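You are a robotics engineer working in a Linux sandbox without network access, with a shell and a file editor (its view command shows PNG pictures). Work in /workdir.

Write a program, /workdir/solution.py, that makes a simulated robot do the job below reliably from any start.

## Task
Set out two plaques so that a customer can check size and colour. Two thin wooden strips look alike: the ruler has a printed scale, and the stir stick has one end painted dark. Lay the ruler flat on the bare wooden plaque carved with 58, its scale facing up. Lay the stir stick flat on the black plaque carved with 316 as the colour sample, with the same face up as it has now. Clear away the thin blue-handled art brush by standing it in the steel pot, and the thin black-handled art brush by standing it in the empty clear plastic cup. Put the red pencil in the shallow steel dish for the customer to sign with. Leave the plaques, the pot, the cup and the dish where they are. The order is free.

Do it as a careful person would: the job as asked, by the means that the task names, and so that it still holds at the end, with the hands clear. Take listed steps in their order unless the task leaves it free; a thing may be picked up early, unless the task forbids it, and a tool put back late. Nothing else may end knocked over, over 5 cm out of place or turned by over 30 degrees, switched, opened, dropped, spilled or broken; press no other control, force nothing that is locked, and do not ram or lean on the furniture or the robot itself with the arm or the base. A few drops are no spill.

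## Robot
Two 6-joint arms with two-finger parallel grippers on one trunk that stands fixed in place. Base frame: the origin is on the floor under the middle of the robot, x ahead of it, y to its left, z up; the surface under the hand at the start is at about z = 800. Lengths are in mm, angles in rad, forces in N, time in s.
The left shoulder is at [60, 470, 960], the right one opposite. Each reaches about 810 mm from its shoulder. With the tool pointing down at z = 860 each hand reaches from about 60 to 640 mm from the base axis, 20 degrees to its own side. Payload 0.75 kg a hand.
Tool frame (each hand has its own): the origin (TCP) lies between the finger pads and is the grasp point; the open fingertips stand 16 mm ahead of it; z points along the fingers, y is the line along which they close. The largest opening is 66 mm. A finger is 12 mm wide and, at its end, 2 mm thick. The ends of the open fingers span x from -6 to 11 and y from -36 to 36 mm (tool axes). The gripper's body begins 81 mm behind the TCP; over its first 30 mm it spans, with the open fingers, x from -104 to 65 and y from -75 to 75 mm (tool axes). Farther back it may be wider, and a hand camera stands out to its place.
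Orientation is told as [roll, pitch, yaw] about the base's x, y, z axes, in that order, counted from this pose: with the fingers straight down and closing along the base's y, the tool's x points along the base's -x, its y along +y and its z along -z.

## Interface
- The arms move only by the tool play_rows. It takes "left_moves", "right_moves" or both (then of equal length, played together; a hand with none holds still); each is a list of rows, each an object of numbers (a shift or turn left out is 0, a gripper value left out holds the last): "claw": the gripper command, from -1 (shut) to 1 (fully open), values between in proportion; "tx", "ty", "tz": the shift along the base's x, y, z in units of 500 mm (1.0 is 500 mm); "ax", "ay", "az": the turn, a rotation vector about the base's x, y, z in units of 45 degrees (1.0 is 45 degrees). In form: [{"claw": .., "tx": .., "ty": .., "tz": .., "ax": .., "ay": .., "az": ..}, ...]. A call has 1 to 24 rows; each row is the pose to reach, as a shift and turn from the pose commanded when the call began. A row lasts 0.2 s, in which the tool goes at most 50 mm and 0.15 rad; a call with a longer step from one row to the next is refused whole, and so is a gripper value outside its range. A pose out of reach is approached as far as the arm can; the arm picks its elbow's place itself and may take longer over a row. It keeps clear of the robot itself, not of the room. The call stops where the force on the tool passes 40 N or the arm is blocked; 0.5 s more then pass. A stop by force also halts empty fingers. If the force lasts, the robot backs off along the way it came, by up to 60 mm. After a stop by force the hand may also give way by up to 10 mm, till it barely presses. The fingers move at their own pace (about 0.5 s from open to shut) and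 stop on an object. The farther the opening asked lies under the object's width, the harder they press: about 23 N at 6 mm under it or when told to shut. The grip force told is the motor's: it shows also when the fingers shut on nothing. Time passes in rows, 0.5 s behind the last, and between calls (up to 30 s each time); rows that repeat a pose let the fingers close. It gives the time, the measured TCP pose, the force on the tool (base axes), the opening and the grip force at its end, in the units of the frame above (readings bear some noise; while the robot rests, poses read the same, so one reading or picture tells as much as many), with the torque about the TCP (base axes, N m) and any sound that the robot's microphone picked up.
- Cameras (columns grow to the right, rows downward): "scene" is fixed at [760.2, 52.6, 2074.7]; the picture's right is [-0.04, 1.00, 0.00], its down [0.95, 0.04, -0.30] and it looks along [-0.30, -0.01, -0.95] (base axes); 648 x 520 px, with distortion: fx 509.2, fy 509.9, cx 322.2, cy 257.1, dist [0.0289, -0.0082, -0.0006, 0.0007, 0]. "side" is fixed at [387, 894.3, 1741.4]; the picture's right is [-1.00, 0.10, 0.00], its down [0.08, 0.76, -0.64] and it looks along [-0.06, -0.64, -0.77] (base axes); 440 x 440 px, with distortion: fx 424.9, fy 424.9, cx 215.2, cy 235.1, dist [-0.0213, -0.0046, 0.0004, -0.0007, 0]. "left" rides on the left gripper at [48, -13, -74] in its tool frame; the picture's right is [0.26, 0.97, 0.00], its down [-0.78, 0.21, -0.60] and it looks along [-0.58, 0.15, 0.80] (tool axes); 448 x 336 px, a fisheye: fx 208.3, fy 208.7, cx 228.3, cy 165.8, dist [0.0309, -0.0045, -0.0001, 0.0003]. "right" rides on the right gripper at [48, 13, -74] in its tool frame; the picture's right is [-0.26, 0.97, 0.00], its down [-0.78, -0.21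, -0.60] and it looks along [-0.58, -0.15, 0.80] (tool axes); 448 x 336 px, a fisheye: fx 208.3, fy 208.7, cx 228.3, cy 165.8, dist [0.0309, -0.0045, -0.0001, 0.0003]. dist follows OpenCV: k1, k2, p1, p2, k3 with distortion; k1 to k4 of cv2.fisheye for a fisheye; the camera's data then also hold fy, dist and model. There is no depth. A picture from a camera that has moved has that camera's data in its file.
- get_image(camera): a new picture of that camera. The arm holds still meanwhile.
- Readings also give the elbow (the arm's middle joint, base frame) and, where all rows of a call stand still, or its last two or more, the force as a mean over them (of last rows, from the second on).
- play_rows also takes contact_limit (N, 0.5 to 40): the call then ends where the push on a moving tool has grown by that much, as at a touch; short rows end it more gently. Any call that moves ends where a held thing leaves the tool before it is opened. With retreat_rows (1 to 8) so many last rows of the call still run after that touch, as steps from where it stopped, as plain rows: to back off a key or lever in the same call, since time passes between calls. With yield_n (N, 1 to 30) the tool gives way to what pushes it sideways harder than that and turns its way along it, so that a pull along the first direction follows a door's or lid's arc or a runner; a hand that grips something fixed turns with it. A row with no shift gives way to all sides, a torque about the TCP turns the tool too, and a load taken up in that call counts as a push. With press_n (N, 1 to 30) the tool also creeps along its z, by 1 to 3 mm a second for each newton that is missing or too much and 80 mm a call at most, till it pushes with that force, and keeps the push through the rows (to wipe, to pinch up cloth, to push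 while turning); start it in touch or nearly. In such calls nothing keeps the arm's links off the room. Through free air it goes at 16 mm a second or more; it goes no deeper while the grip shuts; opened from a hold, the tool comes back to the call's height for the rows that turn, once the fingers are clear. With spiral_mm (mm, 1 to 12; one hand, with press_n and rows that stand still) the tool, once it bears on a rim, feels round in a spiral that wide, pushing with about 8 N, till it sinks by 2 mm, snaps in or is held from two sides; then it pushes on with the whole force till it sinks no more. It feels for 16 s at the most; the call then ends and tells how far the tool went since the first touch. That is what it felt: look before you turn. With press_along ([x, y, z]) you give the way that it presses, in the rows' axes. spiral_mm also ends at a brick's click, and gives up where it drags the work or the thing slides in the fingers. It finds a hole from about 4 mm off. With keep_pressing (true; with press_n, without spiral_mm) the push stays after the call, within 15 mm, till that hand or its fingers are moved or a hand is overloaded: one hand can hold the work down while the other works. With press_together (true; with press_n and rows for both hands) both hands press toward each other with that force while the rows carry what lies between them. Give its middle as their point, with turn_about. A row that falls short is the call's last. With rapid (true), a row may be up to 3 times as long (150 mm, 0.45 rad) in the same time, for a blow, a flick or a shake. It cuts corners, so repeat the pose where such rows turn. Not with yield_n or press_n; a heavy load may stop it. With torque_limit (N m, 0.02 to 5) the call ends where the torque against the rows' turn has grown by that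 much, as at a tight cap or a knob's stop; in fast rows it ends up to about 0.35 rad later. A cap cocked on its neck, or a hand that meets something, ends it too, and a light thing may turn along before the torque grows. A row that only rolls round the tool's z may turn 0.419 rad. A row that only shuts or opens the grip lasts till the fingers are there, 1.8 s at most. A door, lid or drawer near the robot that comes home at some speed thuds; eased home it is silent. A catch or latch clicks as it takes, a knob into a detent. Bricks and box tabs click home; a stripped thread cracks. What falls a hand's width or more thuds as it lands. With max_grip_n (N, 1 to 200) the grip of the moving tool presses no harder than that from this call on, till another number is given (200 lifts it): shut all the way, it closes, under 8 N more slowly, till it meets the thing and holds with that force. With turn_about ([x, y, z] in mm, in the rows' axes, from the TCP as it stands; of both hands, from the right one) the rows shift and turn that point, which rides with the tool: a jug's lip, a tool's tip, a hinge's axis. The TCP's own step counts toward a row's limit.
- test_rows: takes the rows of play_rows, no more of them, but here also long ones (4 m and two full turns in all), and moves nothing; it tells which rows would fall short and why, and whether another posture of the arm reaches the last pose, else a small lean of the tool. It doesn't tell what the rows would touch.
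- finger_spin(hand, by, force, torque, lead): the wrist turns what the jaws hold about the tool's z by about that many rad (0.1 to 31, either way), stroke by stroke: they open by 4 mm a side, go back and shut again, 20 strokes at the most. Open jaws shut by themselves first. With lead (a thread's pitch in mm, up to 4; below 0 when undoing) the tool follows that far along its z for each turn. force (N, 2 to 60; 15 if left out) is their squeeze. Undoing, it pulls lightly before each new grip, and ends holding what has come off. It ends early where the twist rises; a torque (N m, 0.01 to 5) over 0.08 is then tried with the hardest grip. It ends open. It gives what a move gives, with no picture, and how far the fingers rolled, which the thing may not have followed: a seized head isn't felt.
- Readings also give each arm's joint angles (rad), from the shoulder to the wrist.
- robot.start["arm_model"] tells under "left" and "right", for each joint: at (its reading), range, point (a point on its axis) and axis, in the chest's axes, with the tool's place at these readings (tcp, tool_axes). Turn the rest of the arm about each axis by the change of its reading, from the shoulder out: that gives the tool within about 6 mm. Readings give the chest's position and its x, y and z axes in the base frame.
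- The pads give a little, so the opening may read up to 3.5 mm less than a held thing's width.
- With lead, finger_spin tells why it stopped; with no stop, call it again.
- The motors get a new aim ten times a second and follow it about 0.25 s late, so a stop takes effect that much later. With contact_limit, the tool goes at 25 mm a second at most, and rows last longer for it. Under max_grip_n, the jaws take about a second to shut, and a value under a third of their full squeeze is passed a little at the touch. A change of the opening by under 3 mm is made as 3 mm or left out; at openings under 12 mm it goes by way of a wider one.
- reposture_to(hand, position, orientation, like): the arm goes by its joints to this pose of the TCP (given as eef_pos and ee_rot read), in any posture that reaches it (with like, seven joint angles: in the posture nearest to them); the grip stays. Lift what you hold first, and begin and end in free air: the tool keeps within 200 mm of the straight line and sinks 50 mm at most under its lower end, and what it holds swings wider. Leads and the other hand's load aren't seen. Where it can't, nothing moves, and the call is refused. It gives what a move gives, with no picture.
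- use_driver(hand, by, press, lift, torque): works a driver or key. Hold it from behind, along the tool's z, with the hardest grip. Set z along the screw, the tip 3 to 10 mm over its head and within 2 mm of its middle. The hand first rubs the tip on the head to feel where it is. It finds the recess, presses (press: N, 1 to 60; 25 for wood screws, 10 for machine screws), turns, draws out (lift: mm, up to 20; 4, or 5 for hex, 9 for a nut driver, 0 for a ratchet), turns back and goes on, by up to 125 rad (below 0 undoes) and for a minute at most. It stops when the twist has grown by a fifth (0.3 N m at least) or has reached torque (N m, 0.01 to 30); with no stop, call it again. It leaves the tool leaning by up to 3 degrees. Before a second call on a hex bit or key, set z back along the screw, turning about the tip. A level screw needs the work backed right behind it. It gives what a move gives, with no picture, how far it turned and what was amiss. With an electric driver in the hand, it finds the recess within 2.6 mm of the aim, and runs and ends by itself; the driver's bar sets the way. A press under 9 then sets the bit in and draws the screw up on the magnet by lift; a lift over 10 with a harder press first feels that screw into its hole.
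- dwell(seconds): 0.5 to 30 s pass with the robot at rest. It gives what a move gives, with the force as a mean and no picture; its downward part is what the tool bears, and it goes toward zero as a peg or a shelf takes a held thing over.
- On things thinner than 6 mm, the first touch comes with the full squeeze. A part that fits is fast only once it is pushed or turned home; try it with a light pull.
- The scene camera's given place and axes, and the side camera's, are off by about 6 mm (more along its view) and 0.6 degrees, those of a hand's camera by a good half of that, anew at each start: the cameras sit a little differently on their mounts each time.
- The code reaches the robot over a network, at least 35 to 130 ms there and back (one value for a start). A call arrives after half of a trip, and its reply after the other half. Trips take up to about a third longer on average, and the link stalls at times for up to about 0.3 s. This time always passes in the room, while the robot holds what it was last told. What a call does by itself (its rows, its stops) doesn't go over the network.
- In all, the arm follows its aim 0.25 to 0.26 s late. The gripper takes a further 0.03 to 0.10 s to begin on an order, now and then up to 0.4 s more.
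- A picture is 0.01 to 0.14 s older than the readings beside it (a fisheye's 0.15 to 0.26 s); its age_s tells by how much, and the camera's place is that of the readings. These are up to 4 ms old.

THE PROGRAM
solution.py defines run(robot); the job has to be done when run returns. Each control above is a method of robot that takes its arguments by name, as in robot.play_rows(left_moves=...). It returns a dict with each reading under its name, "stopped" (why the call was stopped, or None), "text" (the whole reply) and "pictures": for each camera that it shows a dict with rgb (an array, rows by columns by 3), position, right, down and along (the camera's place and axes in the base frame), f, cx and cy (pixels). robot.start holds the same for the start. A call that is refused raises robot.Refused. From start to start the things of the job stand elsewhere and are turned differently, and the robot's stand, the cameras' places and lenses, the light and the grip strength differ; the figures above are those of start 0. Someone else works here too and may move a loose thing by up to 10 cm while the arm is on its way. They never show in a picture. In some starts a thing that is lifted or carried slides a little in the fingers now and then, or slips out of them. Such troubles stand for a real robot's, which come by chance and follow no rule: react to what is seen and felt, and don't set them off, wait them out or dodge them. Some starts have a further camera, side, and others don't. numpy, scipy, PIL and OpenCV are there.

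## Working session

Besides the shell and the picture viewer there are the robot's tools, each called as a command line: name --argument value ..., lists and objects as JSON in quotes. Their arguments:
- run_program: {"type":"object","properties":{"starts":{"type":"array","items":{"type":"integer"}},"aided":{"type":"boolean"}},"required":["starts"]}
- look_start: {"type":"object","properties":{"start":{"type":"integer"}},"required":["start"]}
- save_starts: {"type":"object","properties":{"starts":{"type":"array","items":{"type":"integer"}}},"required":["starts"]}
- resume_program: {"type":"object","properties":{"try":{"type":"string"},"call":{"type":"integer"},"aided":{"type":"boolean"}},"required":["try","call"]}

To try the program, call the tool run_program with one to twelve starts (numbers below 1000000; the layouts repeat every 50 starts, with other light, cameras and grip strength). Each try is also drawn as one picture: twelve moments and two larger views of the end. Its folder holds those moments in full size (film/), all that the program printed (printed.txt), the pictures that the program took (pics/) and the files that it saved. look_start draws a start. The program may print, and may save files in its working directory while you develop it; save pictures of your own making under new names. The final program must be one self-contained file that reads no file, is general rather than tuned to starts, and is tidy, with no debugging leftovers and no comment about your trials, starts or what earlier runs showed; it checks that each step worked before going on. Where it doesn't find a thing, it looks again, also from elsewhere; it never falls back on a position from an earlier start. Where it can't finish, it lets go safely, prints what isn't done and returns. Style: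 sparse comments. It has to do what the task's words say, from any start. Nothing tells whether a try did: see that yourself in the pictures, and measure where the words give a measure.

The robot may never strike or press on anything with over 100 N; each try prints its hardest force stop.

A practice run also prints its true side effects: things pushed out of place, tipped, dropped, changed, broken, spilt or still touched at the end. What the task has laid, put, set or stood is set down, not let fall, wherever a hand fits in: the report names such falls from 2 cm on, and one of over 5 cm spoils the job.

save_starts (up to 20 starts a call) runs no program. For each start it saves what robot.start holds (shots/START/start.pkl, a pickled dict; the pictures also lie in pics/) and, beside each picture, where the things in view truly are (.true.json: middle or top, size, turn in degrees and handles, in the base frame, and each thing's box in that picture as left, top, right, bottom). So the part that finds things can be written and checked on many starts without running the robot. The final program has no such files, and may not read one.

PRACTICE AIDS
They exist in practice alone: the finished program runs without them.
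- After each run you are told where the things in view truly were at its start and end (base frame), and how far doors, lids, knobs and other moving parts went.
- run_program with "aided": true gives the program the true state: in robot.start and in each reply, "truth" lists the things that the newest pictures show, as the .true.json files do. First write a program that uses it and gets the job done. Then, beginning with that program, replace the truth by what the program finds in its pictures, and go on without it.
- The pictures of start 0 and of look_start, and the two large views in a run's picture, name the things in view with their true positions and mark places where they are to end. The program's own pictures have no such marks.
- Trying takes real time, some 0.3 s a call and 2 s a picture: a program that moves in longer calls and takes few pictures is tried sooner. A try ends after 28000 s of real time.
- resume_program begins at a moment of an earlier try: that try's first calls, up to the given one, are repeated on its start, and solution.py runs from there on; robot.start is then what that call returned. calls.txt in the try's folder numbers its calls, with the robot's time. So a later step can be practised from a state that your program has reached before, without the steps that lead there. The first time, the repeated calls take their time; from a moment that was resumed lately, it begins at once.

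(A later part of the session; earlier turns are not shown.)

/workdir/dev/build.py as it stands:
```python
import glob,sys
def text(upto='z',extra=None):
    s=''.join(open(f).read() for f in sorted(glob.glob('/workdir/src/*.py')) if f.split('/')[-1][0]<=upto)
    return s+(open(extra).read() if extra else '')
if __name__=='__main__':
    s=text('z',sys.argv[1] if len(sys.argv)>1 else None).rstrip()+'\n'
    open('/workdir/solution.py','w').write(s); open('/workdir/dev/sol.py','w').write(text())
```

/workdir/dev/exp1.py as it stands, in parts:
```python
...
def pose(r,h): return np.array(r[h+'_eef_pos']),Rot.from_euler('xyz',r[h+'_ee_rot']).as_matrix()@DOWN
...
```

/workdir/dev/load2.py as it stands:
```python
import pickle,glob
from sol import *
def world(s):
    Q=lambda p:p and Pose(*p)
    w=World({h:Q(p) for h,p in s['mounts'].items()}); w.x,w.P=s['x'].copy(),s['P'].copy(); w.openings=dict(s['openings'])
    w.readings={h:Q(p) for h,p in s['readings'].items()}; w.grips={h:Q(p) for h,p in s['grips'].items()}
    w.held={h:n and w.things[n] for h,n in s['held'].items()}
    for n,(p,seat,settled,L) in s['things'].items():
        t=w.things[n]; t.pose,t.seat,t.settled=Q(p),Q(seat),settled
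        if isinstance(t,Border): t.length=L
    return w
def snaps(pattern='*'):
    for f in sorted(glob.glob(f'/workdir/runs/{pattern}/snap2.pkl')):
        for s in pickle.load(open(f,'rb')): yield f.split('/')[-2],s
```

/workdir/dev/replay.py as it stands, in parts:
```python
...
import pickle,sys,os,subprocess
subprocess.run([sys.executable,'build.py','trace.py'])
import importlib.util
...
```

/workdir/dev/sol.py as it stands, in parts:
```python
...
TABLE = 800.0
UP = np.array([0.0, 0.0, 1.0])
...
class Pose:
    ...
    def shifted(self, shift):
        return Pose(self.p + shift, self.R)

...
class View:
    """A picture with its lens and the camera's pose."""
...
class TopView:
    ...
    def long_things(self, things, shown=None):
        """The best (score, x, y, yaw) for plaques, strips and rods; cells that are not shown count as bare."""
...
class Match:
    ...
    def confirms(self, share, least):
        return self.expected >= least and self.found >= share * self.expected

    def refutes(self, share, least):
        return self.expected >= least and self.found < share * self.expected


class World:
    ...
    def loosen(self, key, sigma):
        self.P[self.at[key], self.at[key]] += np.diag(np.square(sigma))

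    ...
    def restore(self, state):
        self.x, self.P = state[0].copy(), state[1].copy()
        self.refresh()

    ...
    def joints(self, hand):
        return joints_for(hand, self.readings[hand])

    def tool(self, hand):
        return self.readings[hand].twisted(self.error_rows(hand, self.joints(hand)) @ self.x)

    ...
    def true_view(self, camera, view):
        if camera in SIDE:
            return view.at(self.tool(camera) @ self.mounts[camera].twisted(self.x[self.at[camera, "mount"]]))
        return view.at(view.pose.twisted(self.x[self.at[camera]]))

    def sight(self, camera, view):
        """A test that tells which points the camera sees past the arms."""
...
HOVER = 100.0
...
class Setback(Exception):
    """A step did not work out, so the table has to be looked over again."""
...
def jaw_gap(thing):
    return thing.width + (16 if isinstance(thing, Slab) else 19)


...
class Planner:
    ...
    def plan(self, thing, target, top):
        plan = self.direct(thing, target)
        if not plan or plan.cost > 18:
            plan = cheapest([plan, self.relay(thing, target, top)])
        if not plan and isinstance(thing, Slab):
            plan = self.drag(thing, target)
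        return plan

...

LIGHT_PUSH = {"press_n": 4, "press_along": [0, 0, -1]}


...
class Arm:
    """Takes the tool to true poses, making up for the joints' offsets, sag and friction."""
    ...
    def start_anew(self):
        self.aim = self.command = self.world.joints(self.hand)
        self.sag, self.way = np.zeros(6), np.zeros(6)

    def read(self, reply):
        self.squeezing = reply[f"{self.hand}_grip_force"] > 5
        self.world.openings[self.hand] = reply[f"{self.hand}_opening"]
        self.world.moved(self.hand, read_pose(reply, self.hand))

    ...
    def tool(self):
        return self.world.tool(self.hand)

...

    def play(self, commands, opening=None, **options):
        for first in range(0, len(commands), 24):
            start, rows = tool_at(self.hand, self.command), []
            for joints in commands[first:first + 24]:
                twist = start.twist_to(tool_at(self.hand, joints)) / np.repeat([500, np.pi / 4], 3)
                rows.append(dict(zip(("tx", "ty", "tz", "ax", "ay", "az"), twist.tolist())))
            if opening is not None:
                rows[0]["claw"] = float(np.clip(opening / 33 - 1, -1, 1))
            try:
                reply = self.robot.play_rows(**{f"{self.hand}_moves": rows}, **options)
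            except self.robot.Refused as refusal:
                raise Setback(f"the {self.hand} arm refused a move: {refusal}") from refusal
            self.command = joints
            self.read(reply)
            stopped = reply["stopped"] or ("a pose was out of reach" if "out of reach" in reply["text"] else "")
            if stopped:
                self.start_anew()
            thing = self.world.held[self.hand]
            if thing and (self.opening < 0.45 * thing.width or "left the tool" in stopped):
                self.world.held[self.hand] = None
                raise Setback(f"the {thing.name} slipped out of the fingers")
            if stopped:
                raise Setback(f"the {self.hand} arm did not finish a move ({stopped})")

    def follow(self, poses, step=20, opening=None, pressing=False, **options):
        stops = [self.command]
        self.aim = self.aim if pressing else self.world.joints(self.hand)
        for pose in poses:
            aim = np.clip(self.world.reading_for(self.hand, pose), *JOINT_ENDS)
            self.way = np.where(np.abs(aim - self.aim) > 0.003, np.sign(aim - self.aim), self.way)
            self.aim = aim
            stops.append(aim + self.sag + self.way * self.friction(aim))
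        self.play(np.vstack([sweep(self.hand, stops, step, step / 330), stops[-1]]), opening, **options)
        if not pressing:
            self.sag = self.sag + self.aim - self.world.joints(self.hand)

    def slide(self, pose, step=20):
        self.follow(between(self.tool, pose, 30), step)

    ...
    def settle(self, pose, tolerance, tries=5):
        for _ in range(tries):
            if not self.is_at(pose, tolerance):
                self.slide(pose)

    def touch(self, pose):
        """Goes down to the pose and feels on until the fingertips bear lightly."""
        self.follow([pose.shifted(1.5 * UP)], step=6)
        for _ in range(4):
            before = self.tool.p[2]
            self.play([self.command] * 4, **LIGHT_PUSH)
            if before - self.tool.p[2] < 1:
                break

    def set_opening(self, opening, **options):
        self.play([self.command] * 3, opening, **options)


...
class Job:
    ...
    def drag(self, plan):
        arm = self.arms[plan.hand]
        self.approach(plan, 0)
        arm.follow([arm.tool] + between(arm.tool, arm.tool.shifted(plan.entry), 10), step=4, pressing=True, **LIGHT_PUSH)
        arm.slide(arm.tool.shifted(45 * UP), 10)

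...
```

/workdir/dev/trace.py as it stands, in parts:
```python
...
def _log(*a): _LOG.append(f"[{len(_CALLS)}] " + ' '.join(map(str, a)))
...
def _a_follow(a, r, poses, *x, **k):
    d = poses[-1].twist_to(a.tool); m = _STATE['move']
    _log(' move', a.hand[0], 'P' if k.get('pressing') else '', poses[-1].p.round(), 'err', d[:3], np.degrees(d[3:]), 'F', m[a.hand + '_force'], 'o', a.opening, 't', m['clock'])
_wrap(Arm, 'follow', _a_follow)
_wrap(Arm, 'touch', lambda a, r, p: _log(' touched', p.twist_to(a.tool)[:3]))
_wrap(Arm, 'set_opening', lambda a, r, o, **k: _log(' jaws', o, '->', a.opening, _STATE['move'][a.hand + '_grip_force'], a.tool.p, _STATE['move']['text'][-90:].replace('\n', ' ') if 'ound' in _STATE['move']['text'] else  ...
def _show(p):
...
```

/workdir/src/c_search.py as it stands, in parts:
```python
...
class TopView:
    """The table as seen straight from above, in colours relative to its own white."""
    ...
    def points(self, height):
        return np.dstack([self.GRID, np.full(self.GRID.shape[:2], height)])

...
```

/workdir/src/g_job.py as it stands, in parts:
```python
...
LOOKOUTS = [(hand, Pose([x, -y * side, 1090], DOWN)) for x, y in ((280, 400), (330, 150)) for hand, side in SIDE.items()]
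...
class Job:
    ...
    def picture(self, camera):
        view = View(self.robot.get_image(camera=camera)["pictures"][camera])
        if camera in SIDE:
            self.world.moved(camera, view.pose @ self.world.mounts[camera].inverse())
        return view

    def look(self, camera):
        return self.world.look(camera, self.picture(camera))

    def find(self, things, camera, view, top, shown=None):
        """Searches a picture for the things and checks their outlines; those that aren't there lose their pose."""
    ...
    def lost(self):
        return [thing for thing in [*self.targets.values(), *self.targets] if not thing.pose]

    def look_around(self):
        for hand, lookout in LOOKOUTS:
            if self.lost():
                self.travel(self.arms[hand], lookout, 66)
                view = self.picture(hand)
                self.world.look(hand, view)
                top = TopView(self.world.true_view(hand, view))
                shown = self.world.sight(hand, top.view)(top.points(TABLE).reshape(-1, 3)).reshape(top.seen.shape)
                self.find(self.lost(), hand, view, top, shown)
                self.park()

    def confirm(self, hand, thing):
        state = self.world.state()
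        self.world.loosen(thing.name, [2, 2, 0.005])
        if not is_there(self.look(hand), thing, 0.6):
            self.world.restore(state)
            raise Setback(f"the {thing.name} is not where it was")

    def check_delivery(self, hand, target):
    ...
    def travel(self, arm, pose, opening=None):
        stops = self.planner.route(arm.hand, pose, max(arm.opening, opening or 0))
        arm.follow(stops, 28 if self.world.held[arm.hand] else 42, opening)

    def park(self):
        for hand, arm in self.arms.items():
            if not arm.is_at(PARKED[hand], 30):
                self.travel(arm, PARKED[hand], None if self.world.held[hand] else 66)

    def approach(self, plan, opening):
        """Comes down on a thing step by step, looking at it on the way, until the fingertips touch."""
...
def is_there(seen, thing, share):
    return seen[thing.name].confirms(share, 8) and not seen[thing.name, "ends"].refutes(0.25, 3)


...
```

```bash
cd /workdir/dev; export OMP_NUM_THREADS=1; python - <<'E'
p='/workdir/src/g_job.py'; s=open(p).read()
s=s.replace('''    def look_around(self):
        for hand, lookout in LOOKOUTS:
            if self.lost():
                self.travel(self.arms[hand], lookout, 66)
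                view = self.picture(hand)
                self.world.look(hand, view)
                top = TopView(self.world.true_view(hand, view))
                shown = self.world.sight(hand, top.view)(top.points(TABLE).reshape(-1, 3)).reshape(top.seen.shape)
                self.find(self.lost(), hand, view, top, shown)
                self.park()

    def confirm(self, hand, thing):
        state = self.world.state()
        self.world.loosen(thing.name, [2, 2, 0.005])
        if not is_there(self.look(hand), thing, 0.6):
            self.world.restore(state)
            raise Setback(f"the {thing.name} is not where it was")
''','''    def find_from(self, hand, view, things):
        top = TopView(self.world.true_view(hand, view))
        shown = self.world.sight(hand, top.view)(top.points(TABLE).reshape(-1, 3)).reshape(top.seen.shape)
        self.find(things, hand, view, top, shown)

    def look_around(self):
        for hand, lookout in LOOKOUTS:
            if self.lost():
                self.travel(self.arms[hand], lookout, 66)
                view = self.picture(hand)
                self.world.look(hand, view)
                self.find_from(hand, view, self.lost())
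                self.park()

    def confirm(self, hand, thing):
        view = self.picture(hand)
        state = self.world.state()
        self.world.loosen(thing.name, [2, 2, 0.005])
        if not is_there(self.world.look(hand, view), thing, 0.6):
            self.world.restore(state)
            if self.planner.setbacks[thing] and self.arms[hand].tool.p[2] > TABLE + HOVER / 2:
                self.find_from(hand, view, [thing])
            raise Setback(f"the {thing.name} is not where it was")
''')
s=s.replace('''    return seen[thing.name].confirms(share, 8) and not seen[thing.name, "ends"].refutes(0.25, 3)''','''    outline, ends = seen[thing.name], seen[thing.name, "ends"]
    return outline.confirms(share - 0.15 * ends.confirms(0.8, 3), 8) and not ends.refutes(0.25, 3)''')
open(p,'w').write(s)
E
cat > exp3.py <<'E'


def _pick(j, plan):
    arm, thing = j.arms[plan.hand], plan.thing
    j.approach(plan, jaw_gap(thing))
    at = thing.pose @ plan.grasp
    one = {"press_n": 1, "press_along": [0, 0, -1]}
    res = collections.defaultdict(list)
    for k in range(32):
        v = 'ABCD'[k % 4]
        try:
            z0 = arm.tool.p[2]
            if v == 'A': arm.set_opening(0, **LIGHT_PUSH)
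            if v == 'B': arm.set_opening(0, **one)
            if v == 'C': arm.set_opening(0)
            if v == 'D':
                arm.play([arm.command] * 4, **one); arm.set_opening(0)
            res[v].append(f"{arm.tool.p[2] - z0:.1f}/{arm.opening:.0f}/{j.last[plan.hand + '_force'][2]:.0f}")
        except Setback:
            res[v].append('STOP')
        try:
            arm.set_opening(jaw_gap(thing))
        except Setback:
            res[v].append('stop-open')
        arm.slide(at.shifted(11 * UP), 10)
        arm.settle(at.shifted(11 * UP), 1.3, 2)
        arm.touch(at)
    for v in res: print(thing.name, v, *res[v])
    arm.slide(arm.tool.shifted(60 * UP), 10)
    thing.settled = True
    del j.targets[thing]
def _carry(j, plan): _pick(j, plan)
Job.carry_out = _carry
_read = Arm.read
def _r(a, reply): Job.last = reply; _read(a, reply)
Arm.read = _r
E
python build.py exp3.py
```

```text
(no output)
```

run_program --starts '[31,32]' --aided true

```text
start 31: the program ran to its end; ended at 1919 s after 1369 calls; force stops 4, the hardest at 45 N; side effects: none; picture: runs/013_start31/film.png
truly, at the start (base frame, mm): ruler middle [420.0, -420.0, 801.0], turned -90.0 degrees; bare plaque middle [560.0, -400.0, 809.0], turned -90.0 degrees; stir stick middle [429.0, 56.0, 802.0], turned 78.0 degrees; black plaque middle [560.0, 61.0, 809.0], turned -90.0 degrees; art brush middle [347.0, 219.0, 805.0], turned -93.0 degrees; brush pot middle [450.0, -160.0, 852.0], turned -90.0 degrees; art brush middle [309.0, -541.0, 805.0], turned 125.0 degrees; mixing cup middle [315.0, -291.0, 843.0], turned -145.0 degrees; pencil middle [314.0, -42.0, 804.0], turned 97.0 degrees; steel parts dish middle [462.0, 369.0, 820.0], turned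 -178.0 degrees
truly, at the end (base frame, mm): ruler middle [423.0, -421.0, 801.0], turned -91.0 degrees; bare plaque middle [560.0, -400.0, 809.0], turned -90.0 degrees; stir stick middle [428.0, 39.0, 802.0], turned 79.0 degrees; black plaque middle [560.0, 61.0, 809.0], turned -90.0 degrees; art brush middle [351.0, 216.0, 804.0], turned -92.0 degrees; brush pot middle [450.0, -160.0, 852.0], turned -90.0 degrees; art brush middle [310.0, -541.0, 805.0], turned 126.0 degrees; mixing cup middle [315.0, -291.0, 843.0], turned -145.0 degrees; pencil middle [305.0, -64.0, 804.0], turned 99.0 degrees; steel parts dish middle [462.0, 369.0, 820.0], turned -178.0 degrees
ruler A -0.1/33/11 -0.3/33/12 0.1/33/5 0.1/33/10 -0.5/33/10 -0.2/33/10 -0.1/33/10 -0.1/33/9
ruler B -0.1/33/2 0.1/33/10 -0.0/33/7 -0.2/33/8 -0.1/33/3 0.1/33/5 0.1/33/9 -0.1/33/5
ruler C -0.1/33/14 -0.3/33/9 -0.2/33/8 -0.3/33/7 -0.4/33/6 0.2/33/8 -0.1/33/9 -0.1/33/8
ruler D 0.1/33/5 -0.0/33/11 -0.0/33/4 -0.1/33/9 0.1/33/9 -0.3/33/4 -0.0/33/5 -0.1/33/5
stir stick A 0.0/26/11 0.1/26/11 -0.1/26/6 -0.0/26/10 0.1/26/7 0.0/26/8 -0.1/26/9 -0.3/26/8
stir stick B -0.2/26/6 0.0/26/8 -0.1/26/9 -0.1/26/3 -0.1/26/5 -0.2/26/8 0.0/26/4 0.3/26/7
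stir stick C -0.1/26/7 -0.1/26/7 0.0/26/9 -0.2/26/9 0.0/26/10 0.1/26/9 0.3/26/7 0.2/26/7
stir stick D -0.0/26/4 -0.1/26/7 -0.0/26/5 -0.0/26/9 -0.0/26/4 0.1/26/3 -0.0/26/4 -0.1/26/4
Trying again: the left arm did not finish a move (stopped in row 14 (left hand): the force on the tool passed its limit at 40 N (the readings are from after the stop); the commanded pose is now the measured one).
pencil A -0.0/6/10 -0.0/6/9 0.1/5/9 0.1/5/7 0.0/6/8 0.2/6/8 -0.0/6/8 0.1/5/9
pencil B -0.0/5/6 -0.1/6/5 -0.2/5/7 0.0/5/5 -0.2/6/3 0.0/5/4 -0.3/6/7 -0.1/6/4
pencil C 0.1/6/9 -0.2/6/11 0.1/6/4 -0.0/6/9 0.0/5/17 -0.1/5/11 -0.1/6/9 0.0/6/10
pencil D 0.0/6/5 -0.2/6/9 -0.0/6/6 0.0/5/6 -0.1/6/3 -0.2/6/1 0.1/6/2 -0.0/6/2
blue brush A -0.2/6/8 -0.0/6/10 -0.4/6/10 -0.1/7/11 -0.0/7/11 -0.1/6/12 -0.3/7/6 -0.0/7/11
blue brush B -0.0/7/4 -0.1/7/6 0.0/6/4 -0.1/7/7 0.0/7/6 -0.1/6/4 -0.2/6/5 0.1/7/8
blue brush C -0.2/7/16 0.0/7/12 -0.1/7/4 -0.1/7/7 0.1/7/8 0.1/6/9 -0.2/7/13 -0.2/7/9
blue brush D 0.1/7/2 0.1/7/8 -0.1/7/6 0.0/6/8 0.0/7/3 -0.0/6/3 -0.0/7/7 0.0/6/7
black brush A -0.3/7/12 -0.3/7/7 -0.1/7/13 STOP -0.1/7/11 -0.4/7/10 -0.6/7/6 -0.6/7/9
black brush B -0.0/7/3 0.1/7/10 -0.4/7/3 -0.2/7/1 -0.1/7/3 -0.2/7/7 -0.1/7/5 -0.3/7/3
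black brush C STOP -0.1/7/9 -0.2/7/11 -0.4/7/19 -0.1/7/12 0.0/7/10 -0.2/7/8 -0.1/7/17
black brush D -0.2/7/15 STOP 0.1/7/4 0.1/7/13 -0.0/7/11 0.1/7/14 -0.0/7/8 -0.1/7/15

start 32: the program ran to its end; ended at 1647 s after 1210 calls; force stops 9, the hardest at 46 N; side effects: pencil was dropped, not set down; pencil was let fall 74 cm into its place; picture: runs/013_start32/film.png
truly, at the start (base frame, mm): ruler middle [457.0, -462.0, 801.0], turned -90.0 degrees; bare plaque middle [598.0, -464.0, 809.0], turned 90.0 degrees; stir stick middle [420.0, 90.0, 802.0], turned -90.0 degrees; black plaque middle [571.0, 64.0, 809.0], turned -91.0 degrees; art brush middle [307.0, 231.0, 805.0], turned 53.0 degrees; brush pot middle [434.0, -131.0, 852.0], turned 62.0 degrees; art brush middle [339.0, -528.0, 805.0], turned 99.0 degrees; mixing cup middle [286.0, -256.0, 843.0], turned -121.0 degrees; pencil middle [291.0, -91.0, 804.0], turned -120.0 degrees; steel parts dish middle [474.0, 444.0, 820.0], turned 8.0 degrees
truly, at the end (base frame, mm): ruler middle [459.0, -462.0, 801.0], turned -91.0 degrees; bare plaque middle [598.0, -464.0, 809.0], turned 90.0 degrees; stir stick middle [422.0, 80.0, 802.0], turned -91.0 degrees; black plaque middle [571.0, 64.0, 809.0], turned -91.0 degrees; art brush middle [309.0, 231.0, 804.0], turned 54.0 degrees; brush pot middle [434.0, -131.0, 852.0], turned 62.0 degrees; art brush middle [336.0, -534.0, 805.0], turned 98.0 degrees; mixing cup middle [286.0, -256.0, 843.0], turned -121.0 degrees; pencil middle [184.0, -56.0, 50.0], turned 54.0 degrees; steel parts dish middle [474.0, 444.0, 820.0], turned 8.0 degrees
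ruler A -0.3/33/13 -0.1/33/9 0.1/33/9 -0.2/33/9 -0.4/33/9 -0.2/33/12 -0.1/33/9 -0.1/33/11
ruler B -0.1/33/6 -0.4/33/7 -0.3/33/3 -0.4/33/6 -0.2/33/8 -0.2/33/6 0.2/33/7 -0.1/33/8
ruler C -0.5/33/13 -0.1/33/8 -0.1/33/4 -0.4/33/10 -0.1/33/8 0.2/33/9 -0.2/33/14 0.0/33/13
ruler D -0.3/33/7 -0.4/33/9 -0.2/33/7 0.2/33/8 0.3/33/5 0.1/33/5 -0.1/33/5 -0.0/33/7
stir stick A STOP -0.1/26/9 -0.2/26/9 0.1/26/10 -0.1/26/10 -0.1/26/11 -0.0/26/11 0.0/26/10
stir stick B 0.1/26/7 -0.2/26/5 -0.3/26/6 -0.3/26/6 0.1/26/8 0.1/26/6 0.3/26/3 -0.1/26/4
stir stick C 0.1/26/4 0.1/26/4 0.1/26/9 -0.2/26/8 -0.1/26/10 -0.1/26/13 -0.3/26/9 -0.3/26/11
stir stick D 0.2/26/5 -0.1/26/8 -0.0/26/3 0.1/26/2 0.1/26/5 0.1/26/2 0.4/26/4 -0.0/26/5
Trying again: the left arm did not finish a move (stopped in row 8 (left hand): the force on the tool passed its limit at 40 N (the readings are from after the stop); the commanded pose is now the measured one).
blue brush A -0.0/6/9 -0.1/6/8 -0.3/6/9 -0.1/6/9 -0.0/6/10 -0.3/6/10 -0.1/6/10 0.0/6/11
blue brush B -0.2/6/0 -0.0/6/5 -0.1/6/9 -0.2/6/4 -0.4/6/6 -0.3/6/8 -0.0/6/8 0.1/6/7
blue brush C -0.1/7/11 -0.5/6/13 -0.3/6/9 -0.1/6/13 -0.2/6/11 -0.1/6/11 -0.2/6/13 -0.2/6/12
blue brush D -0.2/6/10 -0.0/6/7 -0.0/6/3 -0.0/6/11 stop-open -0.3/6/13 -0.1/6/12 0.0/6/7 -0.0/6/9
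black brush A -0.1/7/7 0.1/7/11 STOP STOP -0.3/7/6 STOP -0.1/7/8 -0.3/7/8
black brush B -0.0/7/7 -0.2/7/3 -0.3/7/1 -0.4/7/4 -0.6/7/2 -0.1/7/1 -0.1/7/3 -0.2/7/0
black brush C 0.1/7/12 0.2/7/10 stop-open -0.1/7/15 0.2/7/16 stop-open -0.4/7/15 -0.4/7/19 STOP 0.1/7/12
black brush D 0.1/7/3 -0.3/7/15 -0.1/7/14 0.2/0/10 0.1/7/12 0.1/7/12 -0.2/7/13 -0.4/6/15
Not done: the pencil is not in its place at the dish.
```

```bash
cd /workdir/runs; head -3 013_start32/calls.txt | cut -c1-300; grep -n -i "stop" 013_start32/calls.txt | cut -c1-250 | head -12;  grep -n -i "stop" 013_start31/calls.txt | cut -c1-250; ls 013_start32/pics | head -80 | tr '\n' ' '
```

```text
1 3.0 s play_rows
2 6.1 s play_rows
3 6.2 s get_image
000_left.json 000_left.png 000_right.json 000_right.png 000_scene.json 000_scene.png 000_side.json 000_side.png 004_scene.json 004_scene.png 008_right.json 008_right.png 010_right.json 010_right.png 015_right.json 015_right.png 1016_scene.json 1016_scene.png 1018_left.json 1018_left.png 1021_right.json 1021_right.png 1027_right.json 1027_right.png 1273_scene.json 1273_scene.png 1275_left.json 1275_left.png 306_scene.json 306_scene.png 309_left.json 309_left.png 311_left.json 311_left.png 314_left.json 314_left.png 576_scene.json 576_scene.png 578_left.json 578_left.png 586_left.json 586_left.png 761_scene.json 761_scene.png 763_left.json 763_left.png 766_left.json 766_left.png 769_left.json 769_left.png 
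```

View /workdir/runs/013_start32/film.png

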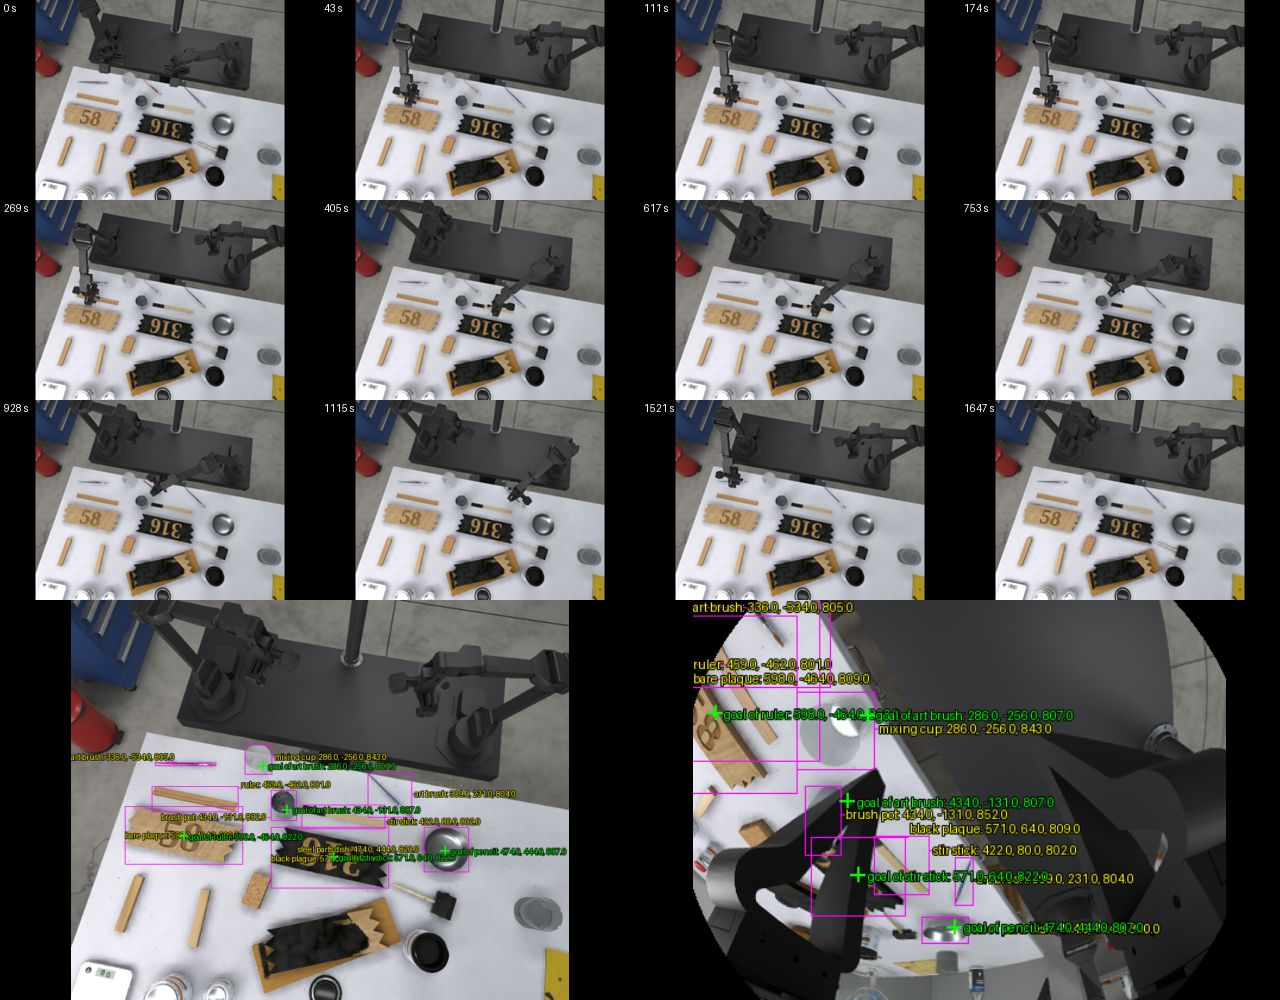

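```bash
cd /workdir/runs; for r in 012_start30 012_start33 012_start36 012_start38; do grep -h -A1 "jaws 0 " $r/log.txt | grep move | cut -c1-120; done; grep -h "TEXT" 012_start3*/log.txt | cut -d' ' -f2- | cut -c1-200 | sed 's/[0-9.]\+/N/g' | sort | uniq -c | sort -rn | head
```

```text
[20]  move r  [ 454. -541.  851.] err [ 0.3  0.  -6.9] [0.2 0.4 0.1] F [1.1, 0.9, -9.9] o 33.0 t 32.4
[44]  move l  [479. 132. 853.] err [-0.5  0.4 -9.8] [0.4 1.  0.4] F [-2.6, 0.4, -9.9] o 25.8 t 67.1
[99]  move l  [367. 175. 851.] err [-2.3  1.3 -6.7] [ 0.8  0.8 -0.2] F [-1.4, 2.1, -10.2] o 6.3 t 148.7
[119]  move r  [413.  34. 853.] err [ -2.3  -1.3 -11.2] [-0.5  0.6  0.3] F [0.5, 0.9, -9.0] o 7.8 t 182.7
[144]  move r  [ 320. -480.  851.] err [-1.4 -0.1  0.3] [ 0.   0.4 -0.1] F [1.3, -0.2, -11.1] o 6.9 t 222.9
[168]  move l  [363. -67. 852.] err [ -0.3   2.6 -11.5] [0.8 0.1 0. ] F [-1.5, 2.1, -10.3] o 6.0 t 258.9
[16]  move r  [ 431. -366.  851.] err [-1.8 -0.6 -8.4] [-0.4  0.6 -0.1] F [-0.9, -0.9, -11.0] o 32.9 t 27.1
[37]  move l  [429. 183. 851.] err [-0.8  0.6 -5.7] [0.2 0.3 0.2] F [-1.5, 1.1, -8.9] o 25.9 t 60.2
[57]  move l  [315. -25. 851.] err [-0.3  0.2 -6. ] [0.6 0.3 0. ] F [-0.9, 2.2, -9.7] o 6.0 t 89.3
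[83]  move r  [308.  96. 853.] err [ -1.   -1.4 -14.6] [-0.9  0.4  0.3] F [2.5, 5.3, -8.3] o 7.0 t 126.1
[111]  move r  [ 351. -456.  851.] err [-2.7 -0.6 -5.8] [-0.1  0.6  0.4] F [-1.0, -0.2, -12.0] o 6.7 t 171.6
[20]  move r  [ 486. -502.  851.] err [ 2.1 -0.3 -8.9] [0.2 0.1 0. ] F [-1.4, 1.1, -9.2] o 32.6 t 32.8
[47]  move l  [484. 118. 852.] err [ -1.5   0.8 -10.7] [ 0.2  0.6 -0.1] F [-1.4, 0.0, -8.7] o 25.8 t 71.4
[69]  move l  [318. -31. 853.] err [ -0.4   2.  -11.3] [0.7 0.4 0.4] F [-1.0, 0.9, -8.4] o 6.1 t 102.9
[93]  move l  [441. 342. 851.] err [-0.3 -0.1 -5.3] [0.1 0.1 0.3] F [-1.6, 0.6, -9.6] o 6.8 t 137.0
[115]  move r  [347.   3. 852.] err [ -1.4  -0.7 -11.3] [-0.6  0.1  0.1] F [-0.8, -1.1, -9.4] o 6.8 t 169.2
[140]  move r  [ 329. -437.  852.] err [-4.1  0.5 -2.2] [-0.1  0.8  0.1] F [-0.3, 0.0, -11.5] o 6.8 t 209.9
[14]  move r  [ 449. -394.  851.] err [-1.9 -0.8 -6.2] [-0.2  0.9  0. ] F [0.1, -1.6, -9.3] o 32.8 t 24.4
[37]  move l  [419. 112. 850.] err [ -0.5   0.7 -13. ] [0.7 0.6 0. ] F [0.4, 2.6, -9.0] o 26.0 t 58.6
[59]  move l  [260.  39. 850.] err [-2.3  2.2 -8.4] [0.6 0.5 0. ] F [-0.7, 0.6, -8.1] o 6.0 t 89.6
[86]  move l  [356. 117. 850.] err [ -2.1   2.  -11.9] [0.7 0.4 0. ] F [0.1, 1.2, -9.3] o 6.4 t 126.8
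[106]  move r  [322.   0. 850.] err [ -1.9  -1.4 -12.1] [-0.5  0.5 -0. ] F [-0.5, -0.6, -8.6] o 6.8 t 160.8
[131]  move r  [ 407. -600.  851.] err [-1.9  0.9 -6.4] [0.3 0.4 0. ] F [-0.3, -0.2, -10.4] o 6.8 t 199.3
      2 TEXT stopped in row N (right hand): the held thing left the tool; the commanded pose is now the measured one
      2 TEXT stopped in row N (left hand): the held thing left the tool; the commanded pose is now the measured one
      2 TEXT stopped in row N (left hand): the force on the tool passed its limit at N N (the readings are from after the stop); the commanded pose is now the measured one
      1 TEXT stopped in row N (right hand): the force on the tool passed its limit at N N (the readings are from after the stop); the commanded pose is now the measured one
```

```bash
cd /workdir/dev; export OMP_NUM_THREADS=1; python - <<'E'
p='/workdir/src/f_arm.py'; s=open(p).read()
s=s.replace('''LIGHT_PUSH = {"press_n": 4, "press_along": [0, 0, -1]}
''','''LIGHT_PUSH, BARE_TOUCH = 4, 1
''')
s=s.replace('''        self.sag, self.way = np.zeros(6), np.zeros(6)
''','''        self.sag, self.way = np.zeros(6), np.zeros(6)
        self.crept = False
''')
s=s.replace('''    def play(self, commands, opening=None, **options):
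''','''    def play(self, commands, opening=None, push=0):
        options = {"press_n": push, "press_along": [0, 0, -1]} if push else {}
        self.crept |= bool(push)
''')
s=s.replace('''    def follow(self, poses, step=20, opening=None, pressing=False, **options):
        stops = [self.command]
        self.aim = self.aim if pressing else self.world.joints(self.hand)
''','''    def follow(self, poses, step=20, opening=None, push=0):
        stops = [self.command]
        self.aim = self.aim if push else self.world.joints(self.hand)
''')
s=s.replace('''stops[-1]]), opening, **options)
        if not pressing:
            self.sag = self.sag + self.aim - self.world.joints(self.hand)
''','''stops[-1]]), opening, push)
        miss = self.aim - self.world.joints(self.hand)
        if not self.crept:
            self.sag = self.sag + miss
        elif not push:
            # Pushing has moved the robot's own command on by this much.
            self.command, self.crept = self.command - miss, False
''')
s=s.replace("self.play([self.command] * 4, **LIGHT_PUSH)","self.play([self.command] * 4, push=LIGHT_PUSH)")
s=s.replace('''    def set_opening(self, opening, **options):
        self.play([self.command] * 3, opening, **options)''','''    def set_opening(self, opening, push=0):
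        self.play([self.command] * 3, opening, push)''')
open(p,'w').write(s)
p='/workdir/src/g_job.py'; s=open(p).read()
s=s.replace("step=4, pressing=True, **LIGHT_PUSH)","step=4, push=LIGHT_PUSH)")
s=s.replace("arm.set_opening(0, **LIGHT_PUSH)","arm.set_opening(0, BARE_TOUCH)")
open(p,'w').write(s)
p='trace.py'; s=open(p).read()
s=s.replace("'P' if k.get('pressing')","'P' if k.get('push')").replace("lambda a, r, o, **k: _log(' jaws'","lambda a, r, o, *x, **k: _log(' jaws'")
open(p,'w').write(s)
E
python build.py trace.py; python snap2.py 012_start37 012_start30 012_start32; cat > t3.py <<'E'
from load2 import *
import sol
class Rb:
    pass
for run,s in snaps('012_start37'):
    if s['call'] in (91,97):
        w=world(s); j=Job.__new__(Job); j.world=w; j.things=w.things; j.handled=set()
        t=w.things['blue brush']; print(t.pose.p,np.degrees(t.pose.yaw))
        import time; t0=time.time()
        j.find_from(s['cam'],View(s['pic']),[t]); print('->',t.pose and (t.pose.p,np.degrees(t.pose.yaw)),time.time()-t0)
        top=TopView(w.true_view(s['cam'],View(s['pic']))); print(top.long_things([t]))
        cv2.imwrite('/workdir/view/h.png',cv2.resize(np.clip(top.rgb*220,0,255).astype(np.uint8)[...,::-1],None,fx=2,fy=2))
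E
python t3.py; cat tplan.py
```

```text
Trying again: the left arm did not finish a move (stopped in row 1 (left hand): the force on the tool passed its limit at 40 N (the readings are from after the stop); the commanded pose is now the measured one).
Trying again: the blue brush is not where it was.
Trying again: the blue brush is not where it was.
Trying again: the blue brush is not where it was.
Trying again: the blue brush is not where it was.
Trying again: the blue brush is not where it was.
Trying again: the blue brush is not where it was.
Trying again: the blue brush is not where it was.
Not done: the blue brush is not in its place at the pot.
012_start37 50 157 157
Trying again: the pencil is not where it was.
Trying again: the pencil is not where it was.
Trying again: the pencil is not where it was.
012_start30 55 184 184
Trying again: the pencil is not where it was.
Trying again: the pencil is not where it was.
Trying again: the pencil is not where it was.
Trying again: the left arm did not finish a move (stopped in row 1 (left hand): the force on the tool passed its limit at 40 N (the readings are from after the stop); the commanded pose is now the measured one).
012_start32 58 195 195
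[354.9787023  397.26193094 800.        ] 86.28831538725265
-> (array([350.3223691 , 337.24459591, 800.        ]), np.float64(-93.99116029089285)) 0.731083869934082
{'blue brush': (1.0, np.float64(349.85138054373186), np.float64(333.9509707628276), np.float64(4.6600291028248595))}
[355.02214626 397.28671348 800.        ] 86.25538500307798
-> (array([350.17657882, 337.30015463, 800.        ]), np.float64(-94.03301731828637)) 0.767805814743042
{'blue brush': (1.0, np.float64(347.4888991004859), np.float64(337.8796147595055), np.float64(4.60766922526503))}
from tw import *
from truth import load
def truth_world(s):
    T=truth(s); w=World({})
    for h in SIDE: w.moved(h,PARKED[h]); w.openings[h]=66
    for n,t in w.things.items():
        if TN.get(n,n) in T: tt=T[TN.get(n,n)]; w.put(t,[*tt['centre'][:2],0 if n in TN else np.radians(tt['yaw'])])
    return w
def show(p):
    if not p: return 'NONE'
    g=p.grasp; tip=g.place(FINGERTIP); pitch=np.degrees(np.arcsin(g.R[0,2])); o=f"{p.hand[0]}{p.cost:.0f} s{tip[0]:.0f} p{pitch:.0f} f{int(g.R[0,0]>0)}"
    if isinstance(p.target,Slab) and not p.drag: o+=f" @{p.goal.p[0]:.0f},{p.goal.p[1]:.0f},{np.degrees(np.arcsin(abs(p.goal.R[2,1]))):.0f}"
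    if p.drag: return o+f' DRAG{p.entry.round()}'
    if p.target.name=='table': o+=f" R{p.target.pose.p[0]:.0f},{p.target.pose.p[1]:.0f}"
    return o
if __name__=='__main__':
  for s in map(int,sys.argv[1:]) if len(sys.argv)>1 else range(40):
    w=truth_world(s); pl=Planner(w); top=TopView(View(load(s)['pictures']['scene'])); o=[]; t0=time.time()
    x=top.GRID[...,0]; b=top.border(0); top.bare=(x>(b[0][0] if b else 250))&(np.abs(top.GRID[...,1])<600)
    for n,tn in TARGETS.items():
        th=w.things[n]; p=pl.plan(th,w.things[tn],top); t=show(p)
        if p and p.target.name=='table':
            th.pose=p.target.pose; p=pl.plan(th,w.things[tn],top); t+=' > '+show(p)
        if p: th.pose=p.target.pose@p.goal; th.settled=True
        o.append(t)
    print(s,' | '.join(o),f'{time.time()-t0:.1f}s')
```

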